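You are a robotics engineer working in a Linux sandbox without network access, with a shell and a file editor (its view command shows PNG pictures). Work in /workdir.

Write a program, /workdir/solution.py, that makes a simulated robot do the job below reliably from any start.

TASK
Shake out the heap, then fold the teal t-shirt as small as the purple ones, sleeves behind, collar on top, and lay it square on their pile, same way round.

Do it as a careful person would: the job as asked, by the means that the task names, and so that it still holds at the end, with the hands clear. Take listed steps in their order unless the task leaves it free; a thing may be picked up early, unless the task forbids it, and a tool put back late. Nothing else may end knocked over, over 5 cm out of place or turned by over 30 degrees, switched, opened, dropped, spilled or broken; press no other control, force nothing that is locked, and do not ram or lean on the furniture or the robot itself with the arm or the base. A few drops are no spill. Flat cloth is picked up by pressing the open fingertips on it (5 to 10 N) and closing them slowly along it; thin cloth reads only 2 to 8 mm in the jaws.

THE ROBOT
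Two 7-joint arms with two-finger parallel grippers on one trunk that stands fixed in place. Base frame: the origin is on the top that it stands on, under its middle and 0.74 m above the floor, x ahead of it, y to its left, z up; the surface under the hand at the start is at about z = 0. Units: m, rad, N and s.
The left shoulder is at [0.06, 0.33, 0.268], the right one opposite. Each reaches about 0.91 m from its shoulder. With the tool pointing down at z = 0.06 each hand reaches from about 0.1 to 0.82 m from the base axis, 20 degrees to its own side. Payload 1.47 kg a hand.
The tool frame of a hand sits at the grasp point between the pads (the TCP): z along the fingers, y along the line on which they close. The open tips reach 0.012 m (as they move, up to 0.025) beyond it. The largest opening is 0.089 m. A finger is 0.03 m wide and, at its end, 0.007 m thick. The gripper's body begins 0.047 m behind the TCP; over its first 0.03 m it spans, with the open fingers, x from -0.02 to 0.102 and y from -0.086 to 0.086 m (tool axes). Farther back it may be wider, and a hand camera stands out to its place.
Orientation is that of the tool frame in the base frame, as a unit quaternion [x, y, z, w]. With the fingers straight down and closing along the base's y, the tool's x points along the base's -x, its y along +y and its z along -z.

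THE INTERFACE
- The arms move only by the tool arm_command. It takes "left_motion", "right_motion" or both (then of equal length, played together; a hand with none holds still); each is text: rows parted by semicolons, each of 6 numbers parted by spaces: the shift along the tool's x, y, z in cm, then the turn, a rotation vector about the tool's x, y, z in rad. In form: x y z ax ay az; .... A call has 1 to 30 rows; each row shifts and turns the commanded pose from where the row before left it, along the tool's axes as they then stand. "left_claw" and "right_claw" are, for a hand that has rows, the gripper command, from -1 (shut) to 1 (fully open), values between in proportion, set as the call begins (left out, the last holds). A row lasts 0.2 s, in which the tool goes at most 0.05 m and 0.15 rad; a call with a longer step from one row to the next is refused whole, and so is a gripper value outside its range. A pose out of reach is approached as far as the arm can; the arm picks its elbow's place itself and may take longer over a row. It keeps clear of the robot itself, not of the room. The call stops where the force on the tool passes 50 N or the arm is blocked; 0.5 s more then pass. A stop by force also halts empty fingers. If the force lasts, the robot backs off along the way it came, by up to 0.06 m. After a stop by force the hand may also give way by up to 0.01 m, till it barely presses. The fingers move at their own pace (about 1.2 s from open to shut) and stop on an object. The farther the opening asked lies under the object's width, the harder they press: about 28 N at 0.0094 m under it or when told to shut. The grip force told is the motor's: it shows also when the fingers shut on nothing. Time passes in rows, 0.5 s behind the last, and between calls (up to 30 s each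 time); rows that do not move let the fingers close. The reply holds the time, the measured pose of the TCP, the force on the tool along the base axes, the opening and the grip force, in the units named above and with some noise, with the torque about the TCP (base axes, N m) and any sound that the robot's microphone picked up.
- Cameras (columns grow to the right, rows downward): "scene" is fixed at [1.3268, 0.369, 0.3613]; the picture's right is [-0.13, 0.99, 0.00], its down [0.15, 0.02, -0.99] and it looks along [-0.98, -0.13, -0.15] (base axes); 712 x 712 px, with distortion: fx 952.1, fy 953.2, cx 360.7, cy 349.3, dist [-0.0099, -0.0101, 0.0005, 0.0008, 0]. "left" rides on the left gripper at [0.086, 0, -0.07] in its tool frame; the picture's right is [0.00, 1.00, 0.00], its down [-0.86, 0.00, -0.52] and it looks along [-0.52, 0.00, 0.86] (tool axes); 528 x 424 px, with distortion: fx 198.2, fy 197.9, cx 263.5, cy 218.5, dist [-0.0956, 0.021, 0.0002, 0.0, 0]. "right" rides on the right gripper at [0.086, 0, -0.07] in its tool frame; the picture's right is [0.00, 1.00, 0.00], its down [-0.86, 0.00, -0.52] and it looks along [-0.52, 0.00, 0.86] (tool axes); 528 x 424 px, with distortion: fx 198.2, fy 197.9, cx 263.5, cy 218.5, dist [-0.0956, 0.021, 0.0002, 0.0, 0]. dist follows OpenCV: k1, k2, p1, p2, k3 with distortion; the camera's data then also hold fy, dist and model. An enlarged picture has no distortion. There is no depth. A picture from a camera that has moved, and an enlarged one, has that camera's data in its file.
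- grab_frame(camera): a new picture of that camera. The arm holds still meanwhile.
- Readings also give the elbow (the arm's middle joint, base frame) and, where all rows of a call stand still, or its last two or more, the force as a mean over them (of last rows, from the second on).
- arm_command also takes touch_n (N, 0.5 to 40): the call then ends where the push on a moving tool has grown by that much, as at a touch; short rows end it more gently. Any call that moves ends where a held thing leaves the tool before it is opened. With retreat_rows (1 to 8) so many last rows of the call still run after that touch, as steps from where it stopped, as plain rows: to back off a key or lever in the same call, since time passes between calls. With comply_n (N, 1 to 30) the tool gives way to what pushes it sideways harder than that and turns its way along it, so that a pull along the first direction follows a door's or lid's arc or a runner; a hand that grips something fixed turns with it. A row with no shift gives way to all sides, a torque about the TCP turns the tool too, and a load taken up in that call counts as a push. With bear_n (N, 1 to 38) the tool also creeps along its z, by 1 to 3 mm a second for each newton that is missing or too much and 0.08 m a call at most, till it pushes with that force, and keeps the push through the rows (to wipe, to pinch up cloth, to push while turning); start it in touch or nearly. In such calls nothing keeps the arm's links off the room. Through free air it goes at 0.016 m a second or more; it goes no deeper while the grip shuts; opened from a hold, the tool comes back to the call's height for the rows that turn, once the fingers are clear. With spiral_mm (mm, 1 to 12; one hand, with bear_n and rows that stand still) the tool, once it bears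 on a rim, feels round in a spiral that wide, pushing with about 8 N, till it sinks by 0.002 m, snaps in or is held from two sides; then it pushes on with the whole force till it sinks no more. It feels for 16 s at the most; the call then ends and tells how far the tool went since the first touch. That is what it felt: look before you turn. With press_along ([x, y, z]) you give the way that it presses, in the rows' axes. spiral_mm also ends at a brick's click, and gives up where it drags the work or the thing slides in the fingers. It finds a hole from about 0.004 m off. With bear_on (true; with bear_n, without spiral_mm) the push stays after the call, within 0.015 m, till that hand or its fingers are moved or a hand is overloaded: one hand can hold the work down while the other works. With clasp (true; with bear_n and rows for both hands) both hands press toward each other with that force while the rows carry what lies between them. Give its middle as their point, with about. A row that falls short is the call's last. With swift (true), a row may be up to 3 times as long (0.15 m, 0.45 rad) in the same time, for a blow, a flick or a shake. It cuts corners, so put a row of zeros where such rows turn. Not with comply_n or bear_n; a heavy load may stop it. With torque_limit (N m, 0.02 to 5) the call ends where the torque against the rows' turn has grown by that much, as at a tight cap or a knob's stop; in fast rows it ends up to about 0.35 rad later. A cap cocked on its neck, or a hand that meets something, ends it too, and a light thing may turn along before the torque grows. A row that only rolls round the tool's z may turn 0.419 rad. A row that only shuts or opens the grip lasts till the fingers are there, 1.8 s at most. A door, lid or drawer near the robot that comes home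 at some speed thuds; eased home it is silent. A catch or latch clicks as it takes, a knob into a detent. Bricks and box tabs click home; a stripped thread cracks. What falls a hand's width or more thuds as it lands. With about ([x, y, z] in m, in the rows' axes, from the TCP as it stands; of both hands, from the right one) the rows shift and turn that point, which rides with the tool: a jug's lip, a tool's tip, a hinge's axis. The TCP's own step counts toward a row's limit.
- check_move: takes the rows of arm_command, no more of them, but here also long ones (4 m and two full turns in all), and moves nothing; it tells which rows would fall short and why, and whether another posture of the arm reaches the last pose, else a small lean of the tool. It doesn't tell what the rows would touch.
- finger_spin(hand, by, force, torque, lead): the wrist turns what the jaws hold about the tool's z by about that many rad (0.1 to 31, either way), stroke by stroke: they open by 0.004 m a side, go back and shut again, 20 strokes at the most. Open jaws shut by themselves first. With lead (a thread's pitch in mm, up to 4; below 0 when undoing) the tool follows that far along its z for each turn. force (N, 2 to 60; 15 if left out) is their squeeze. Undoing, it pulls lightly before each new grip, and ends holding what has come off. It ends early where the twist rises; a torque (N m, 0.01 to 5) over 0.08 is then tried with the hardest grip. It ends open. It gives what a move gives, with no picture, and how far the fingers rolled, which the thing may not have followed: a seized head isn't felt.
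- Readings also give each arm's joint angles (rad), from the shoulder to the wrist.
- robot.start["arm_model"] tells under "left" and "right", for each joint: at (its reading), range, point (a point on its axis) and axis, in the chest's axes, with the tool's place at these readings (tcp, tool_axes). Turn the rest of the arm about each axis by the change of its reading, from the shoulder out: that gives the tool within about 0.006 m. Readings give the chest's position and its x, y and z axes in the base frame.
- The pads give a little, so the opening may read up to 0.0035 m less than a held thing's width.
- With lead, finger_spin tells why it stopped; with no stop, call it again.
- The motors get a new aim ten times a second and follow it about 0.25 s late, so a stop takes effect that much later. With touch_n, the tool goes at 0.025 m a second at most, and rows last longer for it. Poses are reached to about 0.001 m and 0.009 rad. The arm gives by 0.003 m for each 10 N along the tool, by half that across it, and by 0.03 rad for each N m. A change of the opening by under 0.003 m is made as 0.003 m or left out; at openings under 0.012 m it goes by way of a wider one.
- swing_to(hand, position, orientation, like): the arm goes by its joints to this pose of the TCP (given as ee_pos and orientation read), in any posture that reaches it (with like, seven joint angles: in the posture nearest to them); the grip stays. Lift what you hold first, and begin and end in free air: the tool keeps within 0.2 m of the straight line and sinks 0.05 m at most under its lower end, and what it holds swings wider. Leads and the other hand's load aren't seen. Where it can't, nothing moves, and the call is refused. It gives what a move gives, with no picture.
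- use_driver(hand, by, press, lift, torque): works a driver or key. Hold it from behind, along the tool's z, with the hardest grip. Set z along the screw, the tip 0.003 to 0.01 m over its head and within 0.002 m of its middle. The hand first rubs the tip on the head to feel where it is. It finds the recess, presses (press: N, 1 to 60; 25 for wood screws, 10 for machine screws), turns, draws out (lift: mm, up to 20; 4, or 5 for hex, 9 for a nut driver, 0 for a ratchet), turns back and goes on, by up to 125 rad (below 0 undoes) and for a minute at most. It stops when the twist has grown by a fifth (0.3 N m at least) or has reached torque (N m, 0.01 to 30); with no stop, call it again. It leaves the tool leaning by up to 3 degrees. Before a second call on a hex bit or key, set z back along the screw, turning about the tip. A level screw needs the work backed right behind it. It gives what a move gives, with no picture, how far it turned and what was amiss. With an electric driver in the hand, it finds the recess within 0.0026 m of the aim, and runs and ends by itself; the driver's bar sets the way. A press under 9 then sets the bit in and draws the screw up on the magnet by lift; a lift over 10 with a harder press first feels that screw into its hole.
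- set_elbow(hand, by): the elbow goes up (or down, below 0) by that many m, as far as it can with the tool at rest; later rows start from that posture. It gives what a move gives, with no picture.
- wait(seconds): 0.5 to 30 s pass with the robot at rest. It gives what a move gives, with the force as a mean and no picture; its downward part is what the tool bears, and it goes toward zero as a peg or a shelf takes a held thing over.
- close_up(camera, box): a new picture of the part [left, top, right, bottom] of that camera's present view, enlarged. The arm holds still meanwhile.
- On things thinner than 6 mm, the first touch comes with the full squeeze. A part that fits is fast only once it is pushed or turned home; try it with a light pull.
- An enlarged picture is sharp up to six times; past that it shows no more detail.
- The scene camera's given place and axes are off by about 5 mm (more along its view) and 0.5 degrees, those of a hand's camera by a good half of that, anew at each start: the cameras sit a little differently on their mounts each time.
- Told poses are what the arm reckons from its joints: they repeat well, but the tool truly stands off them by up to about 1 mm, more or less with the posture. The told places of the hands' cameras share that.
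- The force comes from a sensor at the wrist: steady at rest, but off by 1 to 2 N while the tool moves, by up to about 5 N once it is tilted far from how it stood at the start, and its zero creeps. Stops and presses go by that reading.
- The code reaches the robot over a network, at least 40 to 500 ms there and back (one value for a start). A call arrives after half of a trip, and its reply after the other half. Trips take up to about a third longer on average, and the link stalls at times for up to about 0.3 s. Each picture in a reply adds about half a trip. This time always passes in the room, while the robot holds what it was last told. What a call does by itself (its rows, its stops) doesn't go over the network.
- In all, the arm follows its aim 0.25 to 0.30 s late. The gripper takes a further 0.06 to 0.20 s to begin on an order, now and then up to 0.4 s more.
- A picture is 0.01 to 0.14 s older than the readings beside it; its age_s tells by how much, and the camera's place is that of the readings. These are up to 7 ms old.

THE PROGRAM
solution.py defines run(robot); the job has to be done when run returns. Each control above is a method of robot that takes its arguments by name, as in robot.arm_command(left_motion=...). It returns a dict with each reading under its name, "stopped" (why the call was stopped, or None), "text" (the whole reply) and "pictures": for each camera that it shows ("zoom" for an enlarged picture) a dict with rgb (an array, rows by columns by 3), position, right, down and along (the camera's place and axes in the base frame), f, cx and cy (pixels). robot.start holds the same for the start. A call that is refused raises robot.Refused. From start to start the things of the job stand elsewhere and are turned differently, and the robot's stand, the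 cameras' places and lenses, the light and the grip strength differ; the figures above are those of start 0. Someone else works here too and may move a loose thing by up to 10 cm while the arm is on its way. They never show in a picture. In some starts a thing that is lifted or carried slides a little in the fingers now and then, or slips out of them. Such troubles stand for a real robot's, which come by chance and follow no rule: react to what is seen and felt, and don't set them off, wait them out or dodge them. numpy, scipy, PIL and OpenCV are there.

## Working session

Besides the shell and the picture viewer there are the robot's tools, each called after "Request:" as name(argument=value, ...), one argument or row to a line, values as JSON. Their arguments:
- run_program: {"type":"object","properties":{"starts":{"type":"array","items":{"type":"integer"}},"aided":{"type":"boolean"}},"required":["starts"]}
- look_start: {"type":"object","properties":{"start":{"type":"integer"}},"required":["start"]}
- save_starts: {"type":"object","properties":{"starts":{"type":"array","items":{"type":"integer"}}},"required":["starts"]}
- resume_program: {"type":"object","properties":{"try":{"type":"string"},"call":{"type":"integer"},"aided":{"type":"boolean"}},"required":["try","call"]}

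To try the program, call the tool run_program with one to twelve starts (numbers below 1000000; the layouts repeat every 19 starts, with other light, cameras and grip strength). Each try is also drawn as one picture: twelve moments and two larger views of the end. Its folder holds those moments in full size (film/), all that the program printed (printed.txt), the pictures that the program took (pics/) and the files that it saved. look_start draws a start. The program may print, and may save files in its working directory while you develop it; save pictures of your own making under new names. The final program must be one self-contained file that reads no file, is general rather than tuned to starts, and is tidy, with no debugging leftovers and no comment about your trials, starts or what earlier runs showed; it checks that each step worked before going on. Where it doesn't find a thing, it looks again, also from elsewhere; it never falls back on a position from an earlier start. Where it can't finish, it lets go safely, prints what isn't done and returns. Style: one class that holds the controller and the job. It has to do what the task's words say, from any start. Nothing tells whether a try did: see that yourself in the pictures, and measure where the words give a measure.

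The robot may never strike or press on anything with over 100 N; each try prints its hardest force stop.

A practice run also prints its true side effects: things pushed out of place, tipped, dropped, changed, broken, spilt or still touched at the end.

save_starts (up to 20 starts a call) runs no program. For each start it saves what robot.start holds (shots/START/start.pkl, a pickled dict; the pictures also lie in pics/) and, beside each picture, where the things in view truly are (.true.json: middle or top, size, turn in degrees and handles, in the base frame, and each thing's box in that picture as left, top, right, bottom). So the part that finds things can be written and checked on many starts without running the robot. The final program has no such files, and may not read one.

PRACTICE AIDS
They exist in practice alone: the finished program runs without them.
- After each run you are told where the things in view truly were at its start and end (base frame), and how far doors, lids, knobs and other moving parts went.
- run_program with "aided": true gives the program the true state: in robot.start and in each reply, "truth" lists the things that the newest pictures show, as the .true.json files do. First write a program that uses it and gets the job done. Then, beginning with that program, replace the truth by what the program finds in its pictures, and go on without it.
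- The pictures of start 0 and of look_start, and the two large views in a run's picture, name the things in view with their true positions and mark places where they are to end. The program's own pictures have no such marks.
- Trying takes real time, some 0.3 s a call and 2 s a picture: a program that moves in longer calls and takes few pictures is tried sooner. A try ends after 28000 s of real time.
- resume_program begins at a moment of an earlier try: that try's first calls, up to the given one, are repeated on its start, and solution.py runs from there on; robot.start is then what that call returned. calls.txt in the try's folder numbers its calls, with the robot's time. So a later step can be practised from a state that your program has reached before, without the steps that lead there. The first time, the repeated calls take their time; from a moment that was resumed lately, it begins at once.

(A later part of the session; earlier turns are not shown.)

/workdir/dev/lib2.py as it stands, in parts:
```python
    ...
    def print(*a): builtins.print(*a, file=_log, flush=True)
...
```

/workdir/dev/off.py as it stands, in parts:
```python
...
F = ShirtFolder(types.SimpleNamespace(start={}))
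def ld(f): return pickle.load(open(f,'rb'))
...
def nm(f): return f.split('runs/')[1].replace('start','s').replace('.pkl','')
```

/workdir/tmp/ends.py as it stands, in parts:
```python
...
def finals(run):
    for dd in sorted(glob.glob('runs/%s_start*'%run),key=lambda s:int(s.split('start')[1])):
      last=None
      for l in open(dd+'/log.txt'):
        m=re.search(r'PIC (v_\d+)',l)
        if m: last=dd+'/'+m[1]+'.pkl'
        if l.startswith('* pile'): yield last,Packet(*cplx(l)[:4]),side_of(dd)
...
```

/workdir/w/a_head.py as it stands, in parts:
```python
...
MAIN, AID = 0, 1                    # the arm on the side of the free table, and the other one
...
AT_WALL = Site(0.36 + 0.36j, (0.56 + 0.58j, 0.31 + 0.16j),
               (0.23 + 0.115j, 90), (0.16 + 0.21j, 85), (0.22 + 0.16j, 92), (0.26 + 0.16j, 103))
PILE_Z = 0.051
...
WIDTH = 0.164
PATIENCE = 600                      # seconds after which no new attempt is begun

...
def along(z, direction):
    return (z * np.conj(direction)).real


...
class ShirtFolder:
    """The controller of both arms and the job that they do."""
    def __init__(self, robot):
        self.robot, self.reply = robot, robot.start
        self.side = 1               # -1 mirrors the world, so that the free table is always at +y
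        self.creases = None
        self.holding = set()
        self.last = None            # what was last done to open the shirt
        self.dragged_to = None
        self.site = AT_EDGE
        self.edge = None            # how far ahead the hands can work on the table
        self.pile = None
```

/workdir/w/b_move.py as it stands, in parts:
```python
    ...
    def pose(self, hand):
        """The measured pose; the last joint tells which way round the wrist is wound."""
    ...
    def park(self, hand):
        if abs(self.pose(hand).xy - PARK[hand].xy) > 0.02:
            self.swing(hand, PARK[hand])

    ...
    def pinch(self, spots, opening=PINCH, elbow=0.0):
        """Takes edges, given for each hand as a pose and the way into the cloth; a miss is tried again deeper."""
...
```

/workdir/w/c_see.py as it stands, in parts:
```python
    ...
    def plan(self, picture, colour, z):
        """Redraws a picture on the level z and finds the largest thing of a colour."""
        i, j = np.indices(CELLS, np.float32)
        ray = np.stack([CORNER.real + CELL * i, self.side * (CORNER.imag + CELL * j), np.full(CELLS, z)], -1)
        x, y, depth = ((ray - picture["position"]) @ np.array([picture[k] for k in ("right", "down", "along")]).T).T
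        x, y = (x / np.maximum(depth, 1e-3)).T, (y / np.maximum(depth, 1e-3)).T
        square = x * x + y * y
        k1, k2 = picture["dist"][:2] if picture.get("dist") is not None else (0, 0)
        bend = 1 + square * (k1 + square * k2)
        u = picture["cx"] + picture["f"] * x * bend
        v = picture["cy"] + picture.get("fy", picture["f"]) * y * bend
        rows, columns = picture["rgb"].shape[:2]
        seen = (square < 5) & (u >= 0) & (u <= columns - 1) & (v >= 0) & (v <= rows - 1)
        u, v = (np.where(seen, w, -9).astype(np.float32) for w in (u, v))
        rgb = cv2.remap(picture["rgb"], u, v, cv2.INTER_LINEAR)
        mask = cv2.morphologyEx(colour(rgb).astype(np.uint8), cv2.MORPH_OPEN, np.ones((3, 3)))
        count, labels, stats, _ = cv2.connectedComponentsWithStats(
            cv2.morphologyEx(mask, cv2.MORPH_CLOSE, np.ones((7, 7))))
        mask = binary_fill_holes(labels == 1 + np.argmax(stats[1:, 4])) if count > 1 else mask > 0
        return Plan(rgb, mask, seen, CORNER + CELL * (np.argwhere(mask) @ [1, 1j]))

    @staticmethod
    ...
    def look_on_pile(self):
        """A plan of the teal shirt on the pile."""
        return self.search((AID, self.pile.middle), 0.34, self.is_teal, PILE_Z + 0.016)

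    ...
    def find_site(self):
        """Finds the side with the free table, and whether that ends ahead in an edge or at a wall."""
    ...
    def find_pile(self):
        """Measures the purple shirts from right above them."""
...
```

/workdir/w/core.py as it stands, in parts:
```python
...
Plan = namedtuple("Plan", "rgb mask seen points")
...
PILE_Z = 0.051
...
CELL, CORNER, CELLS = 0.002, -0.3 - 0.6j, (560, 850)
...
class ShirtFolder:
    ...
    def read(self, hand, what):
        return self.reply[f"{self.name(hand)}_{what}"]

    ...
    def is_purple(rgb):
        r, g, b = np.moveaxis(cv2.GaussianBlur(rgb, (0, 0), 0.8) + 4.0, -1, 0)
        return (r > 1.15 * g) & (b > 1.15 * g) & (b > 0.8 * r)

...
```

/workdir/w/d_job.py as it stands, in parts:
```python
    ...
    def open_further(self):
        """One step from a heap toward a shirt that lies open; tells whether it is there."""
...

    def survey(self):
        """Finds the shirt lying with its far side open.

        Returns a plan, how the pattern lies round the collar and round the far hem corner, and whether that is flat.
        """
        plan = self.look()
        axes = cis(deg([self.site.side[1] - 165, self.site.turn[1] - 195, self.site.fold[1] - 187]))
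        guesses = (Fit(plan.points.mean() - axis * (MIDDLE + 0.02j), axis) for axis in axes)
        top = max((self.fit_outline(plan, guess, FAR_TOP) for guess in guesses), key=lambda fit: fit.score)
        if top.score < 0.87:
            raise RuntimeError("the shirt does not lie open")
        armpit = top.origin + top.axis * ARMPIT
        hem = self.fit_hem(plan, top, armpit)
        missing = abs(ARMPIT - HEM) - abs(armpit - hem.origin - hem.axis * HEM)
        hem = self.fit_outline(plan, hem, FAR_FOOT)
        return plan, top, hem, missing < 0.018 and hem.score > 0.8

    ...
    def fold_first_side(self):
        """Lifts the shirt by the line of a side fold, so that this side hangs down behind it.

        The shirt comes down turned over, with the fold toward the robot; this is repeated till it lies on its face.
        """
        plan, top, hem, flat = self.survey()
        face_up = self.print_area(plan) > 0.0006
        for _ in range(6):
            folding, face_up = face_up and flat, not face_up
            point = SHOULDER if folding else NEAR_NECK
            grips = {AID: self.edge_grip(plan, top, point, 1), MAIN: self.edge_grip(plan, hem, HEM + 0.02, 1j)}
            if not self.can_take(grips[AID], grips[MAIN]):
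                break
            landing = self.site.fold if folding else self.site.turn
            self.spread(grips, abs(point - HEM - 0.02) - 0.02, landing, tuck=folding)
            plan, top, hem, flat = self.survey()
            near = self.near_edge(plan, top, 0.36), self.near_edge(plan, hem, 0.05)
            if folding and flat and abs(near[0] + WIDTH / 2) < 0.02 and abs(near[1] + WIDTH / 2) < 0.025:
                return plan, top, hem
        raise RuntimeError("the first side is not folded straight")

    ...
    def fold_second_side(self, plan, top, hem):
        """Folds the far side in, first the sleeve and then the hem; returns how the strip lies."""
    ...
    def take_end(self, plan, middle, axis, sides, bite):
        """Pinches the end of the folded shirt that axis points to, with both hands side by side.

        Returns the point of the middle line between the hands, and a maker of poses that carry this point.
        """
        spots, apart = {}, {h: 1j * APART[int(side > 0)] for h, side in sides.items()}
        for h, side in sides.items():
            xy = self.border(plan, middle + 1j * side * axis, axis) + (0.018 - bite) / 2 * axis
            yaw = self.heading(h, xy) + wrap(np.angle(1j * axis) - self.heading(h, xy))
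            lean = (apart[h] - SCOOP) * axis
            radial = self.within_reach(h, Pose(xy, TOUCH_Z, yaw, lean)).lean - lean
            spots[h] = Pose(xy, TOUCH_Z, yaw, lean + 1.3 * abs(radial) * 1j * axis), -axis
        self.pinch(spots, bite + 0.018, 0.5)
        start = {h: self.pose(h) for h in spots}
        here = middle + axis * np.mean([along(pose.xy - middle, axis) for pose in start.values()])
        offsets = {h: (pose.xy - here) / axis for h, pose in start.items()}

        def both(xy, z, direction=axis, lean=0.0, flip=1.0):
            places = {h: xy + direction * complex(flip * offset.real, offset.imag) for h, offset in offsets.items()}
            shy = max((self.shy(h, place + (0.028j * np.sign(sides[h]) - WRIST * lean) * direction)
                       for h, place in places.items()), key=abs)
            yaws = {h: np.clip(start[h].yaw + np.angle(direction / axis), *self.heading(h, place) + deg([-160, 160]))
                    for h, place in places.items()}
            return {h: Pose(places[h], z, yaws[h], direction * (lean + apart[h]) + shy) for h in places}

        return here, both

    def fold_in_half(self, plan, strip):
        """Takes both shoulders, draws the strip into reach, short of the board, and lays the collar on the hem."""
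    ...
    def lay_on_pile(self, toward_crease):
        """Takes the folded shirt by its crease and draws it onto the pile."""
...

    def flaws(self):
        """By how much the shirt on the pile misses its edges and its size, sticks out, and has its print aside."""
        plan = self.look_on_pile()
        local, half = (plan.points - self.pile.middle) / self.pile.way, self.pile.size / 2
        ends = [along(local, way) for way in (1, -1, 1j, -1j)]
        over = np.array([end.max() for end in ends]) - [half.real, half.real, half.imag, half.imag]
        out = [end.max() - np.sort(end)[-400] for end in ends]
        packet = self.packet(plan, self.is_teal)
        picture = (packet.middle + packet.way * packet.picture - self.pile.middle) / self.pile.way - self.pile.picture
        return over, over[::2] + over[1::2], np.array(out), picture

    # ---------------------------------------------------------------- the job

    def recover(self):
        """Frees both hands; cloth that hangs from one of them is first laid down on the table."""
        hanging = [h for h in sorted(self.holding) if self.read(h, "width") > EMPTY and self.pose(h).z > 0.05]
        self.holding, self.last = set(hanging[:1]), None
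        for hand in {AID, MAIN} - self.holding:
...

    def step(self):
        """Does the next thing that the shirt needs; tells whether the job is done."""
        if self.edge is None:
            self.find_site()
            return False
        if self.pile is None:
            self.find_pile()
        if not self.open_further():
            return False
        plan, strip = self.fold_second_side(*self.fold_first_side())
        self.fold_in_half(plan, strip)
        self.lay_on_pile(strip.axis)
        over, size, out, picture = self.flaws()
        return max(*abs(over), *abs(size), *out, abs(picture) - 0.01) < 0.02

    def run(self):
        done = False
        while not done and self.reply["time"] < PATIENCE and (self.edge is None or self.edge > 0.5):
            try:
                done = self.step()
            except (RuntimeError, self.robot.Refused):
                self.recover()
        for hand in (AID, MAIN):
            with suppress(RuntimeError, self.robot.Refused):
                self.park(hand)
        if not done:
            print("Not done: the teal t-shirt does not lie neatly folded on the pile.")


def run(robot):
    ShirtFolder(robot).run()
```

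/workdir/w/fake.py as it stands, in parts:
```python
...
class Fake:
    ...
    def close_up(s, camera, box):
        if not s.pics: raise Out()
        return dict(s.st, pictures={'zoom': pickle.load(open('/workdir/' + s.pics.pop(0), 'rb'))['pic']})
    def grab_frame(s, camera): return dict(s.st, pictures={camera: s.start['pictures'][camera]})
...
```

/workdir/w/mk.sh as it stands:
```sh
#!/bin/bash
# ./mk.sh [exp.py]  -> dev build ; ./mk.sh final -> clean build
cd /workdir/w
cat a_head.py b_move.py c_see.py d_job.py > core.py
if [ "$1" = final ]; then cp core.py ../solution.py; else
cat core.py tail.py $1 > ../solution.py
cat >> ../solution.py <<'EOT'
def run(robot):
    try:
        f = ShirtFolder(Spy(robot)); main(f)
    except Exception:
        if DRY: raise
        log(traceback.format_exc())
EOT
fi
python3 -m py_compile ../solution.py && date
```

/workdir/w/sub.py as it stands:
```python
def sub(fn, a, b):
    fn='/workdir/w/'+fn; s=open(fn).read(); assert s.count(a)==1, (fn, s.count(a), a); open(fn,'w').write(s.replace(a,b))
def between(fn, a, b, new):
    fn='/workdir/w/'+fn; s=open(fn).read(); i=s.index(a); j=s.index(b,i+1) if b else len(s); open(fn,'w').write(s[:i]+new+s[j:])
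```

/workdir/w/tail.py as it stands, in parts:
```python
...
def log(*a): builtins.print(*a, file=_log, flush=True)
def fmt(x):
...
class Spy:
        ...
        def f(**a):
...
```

```bash
cd /workdir/w; mkdir -p old032; cp a_head.py b_move.py c_see.py d_job.py old032/; cat > ed10.py <<'EOF'
from sub import *
sub('a_head.py', "(0.26 + 0.16j, 103))", "(0.29 + 0.16j, 115))")
sub('a_head.py', "PATIENCE = 600                      # seconds after which no new attempt is begun",
 "LAST_REDO, LAST_STEP = 1300, 2000   # seconds after which no more is taken off the pile, and no more is begun")
sub('d_job.py', "self.pinch(spots, bite + 0.018, 0.5)", "self.pinch(spots, bite + 0.018, 0.5 * (sides[MAIN] > 0))")
sub('d_job.py', "        if top.score < 0.87:\n", "        if top.score < least_score:\n")
sub('d_job.py', "def survey(self):", "def survey(self, least_score):")
sub('d_job.py', "missing < 0.018 and hem.score > 0.8", "missing < 0.018 and top.score > 0.87 and hem.score > 0.8")
sub('d_job.py', "flat = self.survey()\n        face_up", "flat = self.survey(0.87)\n        face_up")
sub('d_job.py', "flat = self.survey()\n            near", "flat = self.survey(0.75)\n            near")
sub('d_job.py', "abs(near[0] + WIDTH / 2) < 0.02 and abs(near[1] + WIDTH / 2) < 0.025:", "np.allclose(np.add(near, WIDTH / 2), (0.005, 0), atol=0.025):")
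between('d_job.py', "    def flaws(self):", "    # ---------------------------------------------------------------- the job", '''    def flaws(self):
        """What may be amiss with the shirt on the pile, each as a share of what can pass."""
        plan = self.look_on_pile()
        local, half = (plan.points - self.pile.middle) / self.pile.way, self.pile.size / 2
        tips, bulk = np.array([np.sort(along(local, way))[[-1, -400]] for way in (1, -1, 1j, -1j)]).T
        over = tips - [half.real, half.real, half.imag, half.imag]
        corners = np.add.outer(tips[:2], tips[2:]) - [[np.sort(along(local, x + y))[-10] for y in (1j, -1j)]
                                                      for x in (1, -1)]
        packet = self.packet(plan, self.is_teal)
        aside = packet.picture * np.sign(along(packet.way, self.pile.way)) - self.pile.picture.real
        return {"lies off the pile's edges": max(abs(over)) / 0.021,
                "is not of the pile's size": max(abs(over[::2] + over[1::2])) / 0.022,
                "has cloth sticking out": max((tips - bulk) / [0.022, 0.025, 0.022, 0.022]),
                "is not square": corners.max() / 0.05,
                "does not have its collar in its place": max(abs(aside.real) / 0.025, abs(aside.imag) / 0.02)}

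''')
between('d_job.py', "    def step(self):", "def run(robot):", '''    def step(self):
        """Does the next thing that the shirt needs; tells whether there is more to do."""
        if self.edge is None:
            self.find_site()
            if self.edge < 0.5:
                self.undone = "is not folded, as there is no room ahead to spread it"
            return self.edge >= 0.5
        if self.pile is None:
            self.find_pile()
        self.undone = "is not folded and laid on the pile"
        if not self.open_further():
            return True
        plan, strip = self.fold_second_side(*self.fold_first_side())
        self.fold_in_half(plan, strip)
        self.lay_on_pile(strip.axis)
        leeway = 1 + 0.2 * min(self.reply["time"] / LAST_REDO, 1) ** 2
        self.undone = " and ".join(flaw for flaw, share in self.flaws().items() if share > leeway)
        return bool(self.undone) and self.reply["time"] < LAST_REDO

    def run(self):
        busy = True
        while busy and self.reply["time"] < LAST_STEP:
            try:
                busy = self.step()
            except (RuntimeError, self.robot.Refused):
                self.recover()
        for hand in (AID, MAIN):
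            with suppress(RuntimeError, self.robot.Refused):
                self.park(hand)
        if self.undone:
            print(f"Not done: the teal t-shirt {self.undone}.")


''')
sub('a_head.py', "        self.pile = None\n", "        self.pile = None\n        self.undone = \"was not found, or its pile was not\"\n")
EOF
python3 ed10.py; cat > x5.py <<'EOF'
LAST_REDO, LAST_STEP = 340, 560
_flaws = ShirtFolder.flaws
def _f(self):
    r = _flaws(self)
    log("* pile", fmt(list(self.pile)), self.side, self.edge)
    self.robot.close_up(camera="scene", box=[0, 380, 360, 640]) if self.side > 0 else self.robot.grab_frame(camera="scene")
    return r
ShirtFolder.flaws = _f
_sh = ShirtFolder.release
def _r(self, outward):
    if self.side < 0 and len(outward) == 2 and self.pose(AID).z > 0.08: self.robot.grab_frame(camera="scene")
    _sh(self, outward)
ShirtFolder.release = _r
def main(f): f.run()
EOF
./mk.sh x5.py; cat fake.py; cat ../dev/off.py
```

```text
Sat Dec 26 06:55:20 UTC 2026
# kinematic dry run: python3 w/fake.py START pkl pkl ...   (pictures handed out in order)
import sys, pickle, numpy as np, os
from scipy.spatial.transform import Rotation as Rot
exec(open('/workdir/dev/kin.py').read())
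class Refused(Exception): pass
class Out(BaseException): pass
class Fake:
    Refused = Refused
    def __init__(s, start, pics):
        s.start = pickle.load(open('/workdir/shots/%d/start.pkl' % start, 'rb')); s.pics = pics
        s.k = {h: Kin(s.start, h) for h in ('left', 'right')}
        s.st = dict(s.start, stopped=None); s.q = {h: np.array(s.start['arm_model'][h]['at']) for h in s.k}
    def put(s, h):
        tp, tR, pts, _ = s.k[h].fk(s.q[h])
        s.st[h + '_ee_pos'] = list(tp); s.st[h + '_orientation'] = list(Rot.from_matrix(tR).as_quat()); s.st[h + '_joint angles'] = list(s.q[h]); s.st[h + '_elbow'] = list(pts[3])
    def arm_command(s, **a):
        n = 0
        for h in s.k:
            if h + '_motion' not in a: continue
            p, R, _, _ = s.k[h].fk(s.q[h]); ex = 9; worst = 0; dqm = 0
            rows = a[h + '_motion'].split(';'); n = len(rows); assert n <= 30
            for r in rows:
                v = np.array(r.split(), float); m = 3 if a.get('swift') else 1
                assert np.linalg.norm(v[:3]) <= 5 * m + 1e-3, v
                assert np.linalg.norm(v[3:]) <= 0.15 * m + 1e-4, v
                p = p + R @ v[:3] / 100; R = R @ Rot.from_rotvec(v[3:]).as_matrix()
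                q, e = s.k[h].ik(s.q[h], p, R); dqm = max(dqm, abs(q - s.q[h]).max()); s.q[h] = q; worst = max(worst, e)
                pts = s.k[h].fk(q)[2]; ex = min(ex, pts[2][0], pts[3][0])
            s.put(h)
            if h + '_claw' in a: s.st[h + '_width'] = max(0.003, (a[h + '_claw'] + 1) / 2 * 0.089)
            if ex < -0.12 or worst > 0.003 or dqm > 0.6: print('      !!!! [%s rows %d minelbowx %.2f err %.3f dq %.2f]' % (h, n, ex, worst, dqm))
        s.st['time'] += 0.2 * n + 0.65
        return dict(s.st)
    def swing_to(s, hand, position, orientation, like=None):
        q, e = s.k[hand].ik(like, np.array(position), Rot.from_quat(orientation).as_matrix(), 100); s.q[hand] = q; s.put(hand); s.st['time'] += 2
        if e > 0.003: print('      !!!! swing err', e)
        return dict(s.st)
    def close_up(s, camera, box):
        if not s.pics: raise Out()
        return dict(s.st, pictures={'zoom': pickle.load(open('/workdir/' + s.pics.pop(0), 'rb'))['pic']})
    def grab_frame(s, camera): return dict(s.st, pictures={camera: s.start['pictures'][camera]})
    def wait(s, seconds): return dict(s.st)
if __name__ == '__main__':
    os.makedirs('/tmp/dry', exist_ok=True); os.chdir('/tmp/dry')
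    G = {'DRY': True}; exec(open('/workdir/solution.py').read(), G)
    try: G['run'](Fake(int(sys.argv[1]), sys.argv[2:]))
    except Out: print('out of pictures')
import pickle, glob, re, sys, types
exec(open('/workdir/w/core.py').read())
np.set_printoptions(precision=3, suppress=True, linewidth=170)
F = ShirtFolder(types.SimpleNamespace(start={}))
def ld(f): return pickle.load(open(f,'rb'))
def teal_truth(d): return [o for o in d['truth'] or [] if 'teal' in o['name']][0]
def after(run, key, nth=1):
    """pictures that come nth after a log line that starts with key"""
    for d in sorted(glob.glob('/workdir/runs/%s_start*' % run), key=lambda s:int(s.split('start')[1])):
        c=None
        for l in open(d+'/log.txt'):
            if re.match(key,l): c=0
            m=re.search(r'PIC (v_\d+)',l)
            if m and c is not None:
                c+=1
                if c==nth: yield d+'/'+m[1]+'.pkl'; c=None
def nm(f): return f.split('runs/')[1].replace('start','s').replace('.pkl','')
```

```bash
cd /workdir; cat > tmp/cal2.py <<'EOF'
exec(open('/workdir/tmp/ends.py').read().rsplit("if __name__",1)[0])
for run in sys.argv[1:]:
    for last,pile,side in finals(run):
        F.side=side; F.pile=pile
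        plan=F.plan(ld(last)['pic'],F.is_teal,PILE_Z+0.016)
        F.look_on_pile=lambda: plan
        pts=CORNER+CELL*(np.argwhere(F.is_purple(plan.rgb))@[1,1j]); loc=(pts-pile.middle)/pile.way
        loc=loc[abs(loc)<0.25]
        half=pile.size/2
        e=np.array([np.sort(along(loc,w))[-min(60,len(loc))] for w in (1,-1,1j,-1j)])-[half.real,half.real,half.imag,half.imag]
        print(nm(last),len(loc),e,np.array(list(F.flaws().values())).round(2))
EOF
python3 tmp/cal2.py 030 032
```

```text
Traceback (most recent call last):
  File "/workdir/tmp/cal2.py", line 10, in <module>
    e=np.array([np.sort(along(loc,w))[-min(60,len(loc))] for w in (1,-1,1j,-1j)])-[half.real,half.real,half.imag,half.imag]
                ~~~~~~~~~~~~~~~~~~~~~^^^^^^^^^^^^^^^^^^^
IndexError: index 0 is out of bounds for axis 0 with size 0
```

```bash
cd /workdir; sed -i 's/loc=loc\[abs(loc)<0.25\]/loc=np.r_[0,loc[abs(loc)<0.25]]/' tmp/cal2.py; python3 tmp/cal2.py 030 032
```

```text
030_s19/v_16 1 [-0.113 -0.113 -0.092 -0.092] [0.62 0.62 0.66 0.58 0.23]
030_s20/v_21 1 [-0.113 -0.113 -0.093 -0.093] [0.65 0.65 0.71 0.78 0.64]
030_s21/v_17 1 [-0.112 -0.112 -0.093 -0.093] [0.48 0.11 0.72 0.68 0.26]
030_s25/v_16 18 [-0.21  -0.115 -0.095 -0.144] [0.85 0.96 0.69 0.57 0.17]
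030_s27/v_15 7 [-0.187 -0.115 -0.175 -0.095] [0.93 0.82 0.7  0.73 0.05]
030_s28/v_12 85 [-0.011 -0.219 -0.087 -0.142] [0.62 0.4  0.91 1.1  0.53]
030_s29/v_17 2 [-0.116 -0.217 -0.147 -0.096] [0.48 0.2  0.78 0.69 0.21]
030_s30/v_15 298 [-0.176 -0.034 -0.139 -0.023] [0.88 0.72 1.12 1.61 1.53]
030_s55/v_19 1303 [-0.181 -0.024 -0.025 -0.016] [2.66 1.26 0.95 0.97 1.28]
030_s74/v_19 1113 [-0.183 -0.022 -0.029 -0.02 ] [2.17 0.82 0.97 0.78 0.85]
032_s28/v_04 18 [-0.114 -0.219 -0.156 -0.094] [0.28 0.1  0.9  0.81 0.5 ]
```

```bash
cd /workdir/w; cat > ed11.py <<'EOF'
from sub import *
sub('d_job.py', """        return {"lies off""", """        purple = (self.places(self.is_purple(plan.rgb)) - self.pile.middle) / self.pile.way
        beyond = np.maximum(abs(purple.real) - half.real, abs(purple.imag) - half.imag)
        return {"lies on a pile that has shifted": np.count_nonzero((beyond > 0.008) & (beyond < 0.06)) / 300,
                "lies off""")
sub('c_see.py', "Plan(rgb, mask, seen, CORNER + CELL * (np.argwhere(mask) @ [1, 1j]))\n", """Plan(rgb, mask, seen, self.places(mask))

    @staticmethod
    def places(mask):
        return CORNER + CELL * (np.argwhere(mask) @ [1, 1j])
""")
EOF
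python3 ed11.py; ./mk.sh x5.py; cd ..; python3 tmp/cal2.py 030 032; python3 w/fake.py 6 $(ls runs/030_start25/v_*.pkl | head -16) runs/030_start25/v_17.pkl | grep -v "  #" | cut -c1-200 | tail -30
```

```text
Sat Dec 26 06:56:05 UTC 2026
030_s19/v_16 1 [-0.113 -0.113 -0.092 -0.092] [0.   0.62 0.62 0.66 0.58 0.23]
030_s20/v_21 1 [-0.113 -0.113 -0.093 -0.093] [0.   0.65 0.65 0.71 0.78 0.64]
030_s21/v_17 1 [-0.112 -0.112 -0.093 -0.093] [0.   0.48 0.11 0.72 0.68 0.26]
030_s25/v_16 18 [-0.21  -0.115 -0.095 -0.144] [0.   0.85 0.96 0.69 0.57 0.17]
030_s27/v_15 7 [-0.187 -0.115 -0.175 -0.095] [0.   0.93 0.82 0.7  0.73 0.05]
030_s28/v_12 85 [-0.011 -0.219 -0.087 -0.142] [0.   0.62 0.4  0.91 1.1  0.53]
030_s29/v_17 2 [-0.116 -0.217 -0.147 -0.096] [0.   0.48 0.2  0.78 0.69 0.21]
030_s30/v_15 298 [-0.176 -0.034 -0.139 -0.023] [0.   0.88 0.72 1.12 1.61 1.53]
030_s55/v_19 1303 [-0.181 -0.024 -0.025 -0.016] [0.   2.66 1.26 0.95 0.97 1.28]
030_s74/v_19 1113 [-0.183 -0.022 -0.029 -0.02 ] [0.   2.17 0.82 0.97 0.78 0.85]
032_s28/v_04 18 [-0.114 -0.219 -0.156 -0.094] [0.   0.28 0.1  0.9  0.81 0.5 ]
= fit_outline Fit(O=(0.219,0.649) th=-66 n=0 off=1.000 sc=0.927)
= fit_outline Fit(O=(0.218,0.648) th=-66 n=0 off=1.000 sc=0.927)
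= fit_outline Fit(O=(0.174,0.606) th=-54 n=0 off=1.000 sc=1.000)
= survey [plan Fit(O=(0.218,0.649) th=-66 n=0 off=1.000 sc=0.927) Fit(O=(0.174,0.606) th=-54 n=0 off=1.000 sc=1.000) True]
= print_area 0.004
> spread [{1:G((0.469,0.321) in114) 0:G((0.313,0.681) in-144)} 0.367 [(0.320,0.315) 140]] {tuck:True}
> pinch [{1:[(0.469,0.322,0.033 y29 l32@29) (-0.403,0.915)] 0:[(0.313,0.681,0.033 y-54 l0@0) (-0.812,-0.583)]}] 
= fit_outline Fit(O=(0.155,0.673) th=-55 n=0 off=1.000 sc=0.976)
= fit_outline Fit(O=(0.155,0.673) th=-55 n=0 off=1.000 sc=0.976)
= fit_outline Fit(O=(0.155,0.673) th=-55 n=0 off=1.000 sc=0.976)
= fit_outline Fit(O=(0.121,0.626) th=-44 n=0 off=1.000 sc=1.000)
= survey [plan Fit(O=(0.155,0.673) th=-55 n=0 off=1.000 sc=0.976) Fit(O=(0.121,0.626) th=-44 n=0 off=1.000 sc=1.000) True]
= near_edge -0.089
= near_edge -0.058
> fold_second_side [plan Fit(O=(0.155,0.673) th=-55 n=0 off=1.000 sc=0.976) Fit(O=(0.121,0.626) th=-44 n=0 off=1.000 sc=1.000)] 
= near_edge -0.089
= near_edge -0.058
> pinch [{0:[(0.516,0.570,0.033 y-25 l0@0) (-0.423,-0.906)]}] 
      !!!! [left rows 3 minelbowx -0.14 err 0.000 dq 0.21]
> pinch [{0:[(0.232,0.706,0.033 y119 l0@0) (-0.871,-0.491)]}] 
= fit_outline Fit(O=(0.122,0.641) th=-49 n=0 off=1.000 sc=0.850)
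> fold_in_half [plan Fit(O=(0.122,0.641) th=-49 n=0 off=1.000 sc=0.850)] 
> pinch [{1:[(0.330,0.295,0.033 y41 l14@71) (-0.656,0.755)] 0:[(0.446,0.375,0.033 y41 l11@-180) (-0.656,0.755)]} 0.044 0.500] 
> lay_on_pile [(0.656,-0.755)] 
= packet [(0.367,0.068) (0.955,-0.297) (0.214,0.177) (0.055,-0.004)]
= packet [(0.310,0.403) (0.694,-0.720) (0.215,0.188) (0.049,-0.004)]
> pinch [{1:[(0.322,0.286,0.033 y44 l14@74) (-0.694,0.720)] 0:[(0.427,0.384,0.033 y44 l11@-177) (-0.694,0.720)]} 0.060 0.500] 
= packet [(0.372,0.075) (0.945,-0.326) (0.209,0.183) (0.051,0.001)]
= flaws {lies on a pile that has shifted:0.000 lies off the pile's edges:0.856 is not of the pile's size:0.947 has cloth sticking out:0.693 is not square:0.574 does not have its collar in its place:0.
* pile [(0.364,0.069) (0.955,-0.297) (0.230,0.189) (0.055,-0.004)] 1 0.5550000000000002
```

Request:
run_program(
  starts=[22,23,24,31,32,33,34,35,37,112,131,150],
)

```text
start 22: the program ran to its end; ended at 453 s after 216 calls; force stops 0; side effects: none; picture: runs/033_start22/film.png
truly, at the start (base frame, m): teal painting t-shirt middle [0.324, 0.404, 0.032], its own corners (two of the hem, then the upper outer ends) [[0.391, 0.403, 0.002], [0.337, 0.4, 0.001], [0.282, 0.498, 0.001], [0.382, 0.323, 0.001]], the middle of its top edge [0.229, 0.426, 0.002], 20% lying open; folded purple t-shirt middle [0.305, 0.047, 0.04], turned 87.0 degrees; folded purple t-shirt middle [0.295, 0.046, 0.019], turned 85.0 degrees; t-shirt board middle [0.299, 0.042, 0.005], turned 86.0 degrees
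truly, at the end (base frame, m): teal painting t-shirt middle [0.318, 0.04, 0.064], its own corners (two of the hem, then the upper outer ends) [[0.222, 0.029, 0.065], [0.254, 0.043, 0.067], [0.294, 0.036, 0.055], [0.282, 0.066, 0.076]], the middle of its top edge [0.201, 0.04, 0.053], 28% lying open; folded purple t-shirt middle [0.305, 0.047, 0.04], turned 87.0 degrees; folded purple t-shirt middle [0.295, 0.046, 0.019], turned 85.0 degrees; t-shirt board middle [0.299, 0.042, 0.005], turned 86.0 degrees; yellow duster middle [0.132, 0.924, 0.02], its own corners [[0.075, 0.893, 0.001], [0.036, 0.97, 0.001], [0.129, 0.898, 0.047], [0.19, 0.85, 0.001]], 21% lying open

start 23: the program ran to its end; ended at 506 s after 243 calls; force stops 0; side effects: none; picture: runs/033_start23/film.png
truly, at the start (base frame, m): teal painting t-shirt middle [0.329, 0.399, 0.032], its own corners (two of the hem, then the upper outer ends) [[0.314, 0.361, 0.001], [0.312, 0.413, 0.001], [0.32, 0.515, 0.003], [0.391, 0.36, 0.001]], the middle of its top edge [0.326, 0.434, 0.05], 19% lying open; folded purple t-shirt middle [0.342, 0.052, 0.04], turned 110.0 degrees; folded purple t-shirt middle [0.334, 0.043, 0.019], turned 108.0 degrees; t-shirt board middle [0.339, 0.046, 0.005], turned 109.0 degrees
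truly, at the end (base frame, m): teal painting t-shirt middle [0.352, 0.052, 0.065], its own corners (two of the hem, then the upper outer ends) [[0.251, 0.008, 0.055], [0.262, 0.078, 0.06], [0.282, 0.088, 0.059], [0.413, 0.041, 0.066]], the middle of its top edge [0.25, -0.021, 0.057], 30% lying open; folded purple t-shirt middle [0.342, 0.052, 0.04], turned 110.0 degrees; folded purple t-shirt middle [0.334, 0.043, 0.019], turned 108.0 degrees; t-shirt board middle [0.339, 0.046, 0.005], turned 109.0 degrees; yellow duster middle [0.132, 0.924, 0.02], its own corners [[0.075, 0.893, 0.001], [0.036, 0.97, 0.001], [0.129, 0.898, 0.047], [0.19, 0.85, 0.001]], 21% lying open
Not done: the teal t-shirt is not of the pile's size and is not square.

start 24: the program ran to its end; ended at 314 s after 170 calls; force stops 0; side effects: none; picture: runs/033_start24/film.png
truly, at the start (base frame, m): teal painting t-shirt middle [0.321, 0.421, 0.032], its own corners (two of the hem, then the upper outer ends) [[0.336, 0.459, 0.001], [0.338, 0.407, 0.001], [0.33, 0.305, 0.003], [0.259, 0.46, 0.001]], the middle of its top edge [0.324, 0.386, 0.05], 20% lying open; folded purple t-shirt middle [0.314, 0.029, 0.04], turned 68.0 degrees; folded purple t-shirt middle [0.305, 0.025, 0.019], turned 65.0 degrees; t-shirt board middle [0.308, 0.026, 0.005], turned 67.0 degrees
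truly, at the end (base frame, m): teal painting t-shirt middle [0.322, 0.032, 0.064], its own corners (two of the hem, then the upper outer ends) [[0.241, 0.062, 0.066], [0.284, 0.087, 0.064], [0.286, 0.125, 0.052], [0.324, 0.053, 0.071]], the middle of its top edge [0.204, 0.064, 0.049], 30% lying open; folded purple t-shirt middle [0.314, 0.029, 0.04], turned 68.0 degrees; folded purple t-shirt middle [0.305, 0.025, 0.019], turned 65.0 degrees; t-shirt board middle [0.308, 0.026, 0.005], turned 67.0 degrees; yellow duster middle [0.132, 0.924, 0.02], its own corners [[0.075, 0.893, 0.001], [0.036, 0.97, 0.001], [0.128, 0.898, 0.047], [0.19, 0.85, 0.001]], 21% lying open

start 31: the program ran to its end; ended at 737 s after 322 calls; force stops 0; side effects: none; picture: runs/033_start31/film.png
truly, at the start (base frame, m): teal painting t-shirt middle [0.326, 0.416, 0.032], its own corners (two of the hem, then the upper outer ends) [[0.259, 0.417, 0.002], [0.313, 0.42, 0.001], [0.369, 0.322, 0.001], [0.268, 0.497, 0.001]], the middle of its top edge [0.421, 0.394, 0.002], 21% lying open; folded purple t-shirt middle [0.365, 0.034, 0.04], turned 81.0 degrees; folded purple t-shirt middle [0.355, 0.038, 0.019], turned 79.0 degrees; t-shirt board middle [0.359, 0.031, 0.005], turned 80.0 degrees
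truly, at the end (base frame, m): teal painting t-shirt middle [0.37, 0.041, 0.064], its own corners (two of the hem, then the upper outer ends) [[0.282, 0.039, 0.065], [0.314, 0.068, 0.062], [0.323, 0.066, 0.06], [0.349, 0.076, 0.074]], the middle of its top edge [0.255, 0.062, 0.051], 29% lying open; folded purple t-shirt middle [0.365, 0.035, 0.04], turned 81.0 degrees; folded purple t-shirt middle [0.355, 0.038, 0.019], turned 79.0 degrees; t-shirt board middle [0.359, 0.031, 0.005], turned 80.0 degrees; yellow duster middle [0.132, 0.924, 0.02], its own corners [[0.075, 0.893, 0.001], [0.036, 0.97, 0.001], [0.129, 0.898, 0.047], [0.19, 0.85, 0.001]], 21% lying open

start 32: the program ran to its end; ended at 591 s after 304 calls; force stops 0; side effects: none; picture: runs/033_start32/film.png
truly, at the start (base frame, m): teal painting t-shirt middle [0.329, 0.399, 0.032], its own corners (two of the hem, then the upper outer ends) [[0.314, 0.361, 0.001], [0.312, 0.413, 0.001], [0.32, 0.515, 0.003], [0.391, 0.36, 0.001]], the middle of its top edge [0.326, 0.434, 0.05], 19% lying open; folded purple t-shirt middle [0.347, 0.094, 0.04], turned 110.0 degrees; folded purple t-shirt middle [0.339, 0.085, 0.019], turned 107.0 degrees; t-shirt board middle [0.344, 0.088, 0.005], turned 109.0 degrees
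truly, at the end (base frame, m): teal painting t-shirt middle [0.3, 0.438, 0.019], its own corners (two of the hem, then the upper outer ends) [[0.208, 0.482, 0.002], [0.26, 0.496, 0.009], [0.324, 0.431, 0.006], [0.321, 0.462, 0.04]], the middle of its top edge [0.234, 0.533, 0.002], 25% lying open; folded purple t-shirt middle [0.366, 0.087, 0.04], turned 114.0 degrees; folded purple t-shirt middle [0.353, 0.082, 0.019], turned 119.0 degrees; yellow duster middle [0.132, 0.924, 0.02], its own corners [[0.075, 0.893, 0.001], [0.036, 0.97, 0.001], [0.128, 0.898, 0.047], [0.19, 0.85, 0.001]], 21% lying open; t-shirt board middle [0.342, 0.104, 0.005], turned 113.0 degrees
Not done: the teal t-shirt is not folded and laid on the pile.

start 33: the program ran to its end; ended at 253 s after 139 calls; force stops 0; side effects: none; picture: runs/033_start33/film.png
truly, at the start (base frame, m): teal painting t-shirt middle [0.329, 0.399, 0.032], its own corners (two of the hem, then the upper outer ends) [[0.314, 0.361, 0.001], [0.312, 0.413, 0.001], [0.32, 0.515, 0.003], [0.391, 0.36, 0.001]], the middle of its top edge [0.326, 0.434, 0.05], 19% lying open; folded purple t-shirt middle [0.33, 0.035, 0.04], turned 110.0 degrees; folded purple t-shirt middle [0.322, 0.026, 0.019], turned 108.0 degrees; t-shirt board middle [0.327, 0.029, 0.005], turned 109.0 degrees
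truly, at the end (base frame, m): teal painting t-shirt middle [0.337, 0.032, 0.063], its own corners (two of the hem, then the upper outer ends) [[0.242, -0.006, 0.061], [0.258, 0.044, 0.065], [0.301, 0.054, 0.055], [0.355, 0.036, 0.068]], the middle of its top edge [0.231, -0.026, 0.056], 30% lying open; folded purple t-shirt middle [0.33, 0.035, 0.04], turned 110.0 degrees; folded purple t-shirt middle [0.322, 0.026, 0.019], turned 108.0 degrees; t-shirt board middle [0.327, 0.029, 0.005], turned 109.0 degrees; yellow duster middle [0.132, 0.924, 0.02], its own corners [[0.075, 0.893, 0.001], [0.036, 0.97, 0.001], [0.129, 0.898, 0.047], [0.19, 0.85, 0.001]], 21% lying open

start 34: the program ran to its end; ended at 386 s after 197 calls; force stops 0; side effects: none; picture: runs/033_start34/film.png
truly, at the start (base frame, m): teal painting t-shirt middle [0.321, 0.421, 0.032], its own corners (two of the hem, then the upper outer ends) [[0.336, 0.459, 0.001], [0.338, 0.407, 0.001], [0.33, 0.305, 0.003], [0.259, 0.46, 0.001]], the middle of its top edge [0.324, 0.386, 0.05], 20% lying open; folded purple t-shirt middle [0.382, 0.004, 0.04], turned 83.0 degrees; folded purple t-shirt middle [0.373, 0.007, 0.019], turned 81.0 degrees; t-shirt board middle [0.377, 0.0, 0.005], turned 82.0 degrees
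truly, at the end (base frame, m): teal painting t-shirt middle [0.388, 0.009, 0.064], its own corners (two of the hem, then the upper outer ends) [[0.276, -0.003, 0.052], [0.332, 0.041, 0.065], [0.298, 0.013, 0.059], [0.383, 0.038, 0.069]], the middle of its top edge [0.267, 0.004, 0.05], 30% lying open; folded purple t-shirt middle [0.383, 0.004, 0.04], turned 83.0 degrees; folded purple t-shirt middle [0.373, 0.007, 0.019], turned 81.0 degrees; t-shirt board middle [0.377, 0.0, 0.005], turned 82.0 degrees; yellow duster middle [0.132, 0.924, 0.02], its own corners [[0.075, 0.893, 0.001], [0.036, 0.97, 0.001], [0.128, 0.898, 0.047], [0.19, 0.85, 0.001]], 21% lying open

start 35: the program ran to its end; ended at 345 s after 183 calls; force stops 0; side effects: none; picture: runs/033_start35/film.png
truly, at the start (base frame, m): teal painting t-shirt middle [0.329, 0.399, 0.032], its own corners (two of the hem, then the upper outer ends) [[0.314, 0.361, 0.001], [0.312, 0.413, 0.001], [0.32, 0.515, 0.003], [0.391, 0.36, 0.001]], the middle of its top edge [0.326, 0.434, 0.05], 19% lying open; folded purple t-shirt middle [0.304, -0.042, 0.04], turned 80.0 degrees; folded purple t-shirt middle [0.294, -0.04, 0.019], turned 77.0 degrees; t-shirt board middle [0.298, -0.046, 0.005], turned 79.0 degrees
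truly, at the end (base frame, m): teal painting t-shirt middle [0.301, -0.051, 0.065], its own corners (two of the hem, then the upper outer ends) [[0.223, -0.087, 0.063], [0.252, -0.006, 0.063], [0.279, -0.043, 0.056], [0.261, -0.037, 0.083]], the middle of its top edge [0.182, -0.023, 0.042], 29% lying open; folded purple t-shirt middle [0.304, -0.042, 0.04], turned 80.0 degrees; folded purple t-shirt middle [0.294, -0.04, 0.019], turned 77.0 degrees; t-shirt board middle [0.298, -0.046, 0.005], turned 79.0 degrees; yellow duster middle [0.132, 0.924, 0.02], its own corners [[0.075, 0.893, 0.001], [0.036, 0.97, 0.001], [0.129, 0.898, 0.047], [0.19, 0.85, 0.001]], 21% lying open

start 37: the program ran to its end; ended at 397 s after 198 calls; force stops 0; side effects: none; picture: runs/033_start37/film.png
truly, at the start (base frame, m): teal painting t-shirt middle [0.326, 0.416, 0.032], its own corners (two of the hem, then the upper outer ends) [[0.259, 0.417, 0.002], [0.313, 0.42, 0.001], [0.369, 0.322, 0.001], [0.268, 0.497, 0.001]], the middle of its top edge [0.421, 0.394, 0.002], 21% lying open; folded purple t-shirt middle [0.345, -0.018, 0.04], turned 118.0 degrees; folded purple t-shirt middle [0.339, -0.023, 0.019], turned 115.0 degrees; t-shirt board middle [0.343, -0.025, 0.005], turned 117.0 degrees
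truly, at the end (base frame, m): teal painting t-shirt middle [0.358, -0.013, 0.064], its own corners (two of the hem, then the upper outer ends) [[0.293, -0.085, 0.062], [0.315, -0.04, 0.055], [0.313, -0.012, 0.061], [0.315, -0.004, 0.078]], the middle of its top edge [0.25, -0.073, 0.052], 30% lying open; folded purple t-shirt middle [0.345, -0.018, 0.04], turned 118.0 degrees; folded purple t-shirt middle [0.339, -0.023, 0.019], turned 115.0 degrees; t-shirt board middle [0.343, -0.025, 0.005], turned 117.0 degrees; yellow duster middle [0.132, 0.924, 0.02], its own corners [[0.075, 0.893, 0.001], [0.036, 0.97, 0.001], [0.129, 0.898, 0.047], [0.19, 0.85, 0.001]], 21% lying open

start 112: the program ran to its end; ended at 437 s after 212 calls; force stops 0; side effects: none; picture: runs/033_start112/film.png
truly, at the start (base frame, m): teal painting t-shirt middle [0.171, -0.199, 0.032], its own corners (two of the hem, then the upper outer ends) [[0.186, -0.161, 0.001], [0.188, -0.213, 0.001], [0.18, -0.315, 0.003], [0.109, -0.16, 0.001]], the middle of its top edge [0.174, -0.234, 0.05], 19% lying open; folded purple t-shirt middle [0.209, 0.077, 0.04], turned -87.0 degrees; folded purple t-shirt middle [0.22, 0.083, 0.019], turned -89.0 degrees; t-shirt board middle [0.214, 0.082, 0.005], turned -88.0 degrees
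truly, at the end (base frame, m): teal painting t-shirt middle [0.203, 0.075, 0.067], its own corners (two of the hem, then the upper outer ends) [[0.264, 0.112, 0.059], [0.271, 0.038, 0.061], [0.275, 0.095, 0.068], [0.219, 0.084, 0.055]], the middle of its top edge [0.316, 0.099, 0.052], 26% lying open; yellow duster middle [0.368, -0.724, 0.02], its own corners [[0.426, -0.692, 0.001], [0.465, -0.77, 0.001], [0.372, -0.698, 0.047], [0.31, -0.65, 0.001]], 21% lying open; folded purple t-shirt middle [0.209, 0.077, 0.04], turned -87.0 degrees; folded purple t-shirt middle [0.22, 0.083, 0.019], turned -89.0 degrees; t-shirt board middle [0.214, 0.082, 0.005], turned -88.0 degrees

start 131: the program ran to its end; ended at 587 s after 315 calls; force stops 0; side effects: none; picture: runs/033_start131/film.png
truly, at the start (base frame, m): teal painting t-shirt middle [0.171, -0.199, 0.032], its own corners (two of the hem, then the upper outer ends) [[0.186, -0.161, 0.001], [0.188, -0.213, 0.001], [0.18, -0.315, 0.003], [0.109, -0.16, 0.001]], the middle of its top edge [0.174, -0.234, 0.05], 19% lying open; yellow duster middle [0.368, -0.724, 0.02], its own corners [[0.425, -0.693, 0.001], [0.464, -0.77, 0.001], [0.372, -0.698, 0.047], [0.31, -0.65, 0.001]], 21% lying open; folded purple t-shirt middle [0.209, 0.077, 0.04], turned -87.0 degrees; folded purple t-shirt middle [0.22, 0.083, 0.019], turned -89.0 degrees; t-shirt board middle [0.214, 0.082, 0.005], turned -88.0 degrees
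truly, at the end (base frame, m): teal painting t-shirt middle [0.447, -0.389, 0.013], its own corners (two of the hem, then the upper outer ends) [[0.271, -0.227, 0.002], [0.393, -0.274, 0.002], [0.527, -0.521, 0.001], [0.475, -0.475, 0.042]], the middle of its top edge [0.552, -0.478, 0.019], 43% lying open; yellow duster middle [0.368, -0.724, 0.02], its own corners [[0.425, -0.693, 0.001], [0.464, -0.77, 0.001], [0.372, -0.698, 0.047], [0.31, -0.65, 0.001]], 21% lying open; folded purple t-shirt middle [0.209, 0.077, 0.04], turned -87.0 degrees; folded purple t-shirt middle [0.22, 0.083, 0.019], turned -89.0 degrees; t-shirt board middle [0.214, 0.082, 0.005], turned -88.0 degrees
Not done: the teal t-shirt is not folded and laid on the pile.

start 150: the program ran to its end; ended at 763 s after 379 calls; force stops 0; side effects: none; picture: runs/033_start150/film.png
truly, at the start (base frame, m): teal painting t-shirt middle [0.171, -0.199, 0.032], its own corners (two of the hem, then the upper outer ends) [[0.186, -0.161, 0.001], [0.188, -0.213, 0.001], [0.18, -0.315, 0.003], [0.109, -0.16, 0.001]], the middle of its top edge [0.174, -0.234, 0.05], 19% lying open; folded purple t-shirt middle [0.209, 0.077, 0.04], turned -87.0 degrees; folded purple t-shirt middle [0.22, 0.083, 0.019], turned -89.0 degrees; t-shirt board middle [0.214, 0.082, 0.005], turned -88.0 degrees
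truly, at the end (base frame, m): teal painting t-shirt middle [0.202, 0.08, 0.067], its own corners (two of the hem, then the upper outer ends) [[0.245, 0.128, 0.07], [0.267, 0.038, 0.057], [0.265, 0.105, 0.055], [0.224, 0.157, 0.056]], the middle of its top edge [0.315, 0.091, 0.052], 26% lying open; yellow duster middle [0.368, -0.724, 0.02], its own corners [[0.426, -0.692, 0.001], [0.465, -0.77, 0.001], [0.372, -0.698, 0.047], [0.31, -0.65, 0.001]], 21% lying open; folded purple t-shirt middle [0.209, 0.078, 0.04], turned -86.0 degrees; folded purple t-shirt middle [0.22, 0.083, 0.019], turned -89.0 degrees; t-shirt board middle [0.214, 0.082, 0.005], turned -88.0 degrees
```

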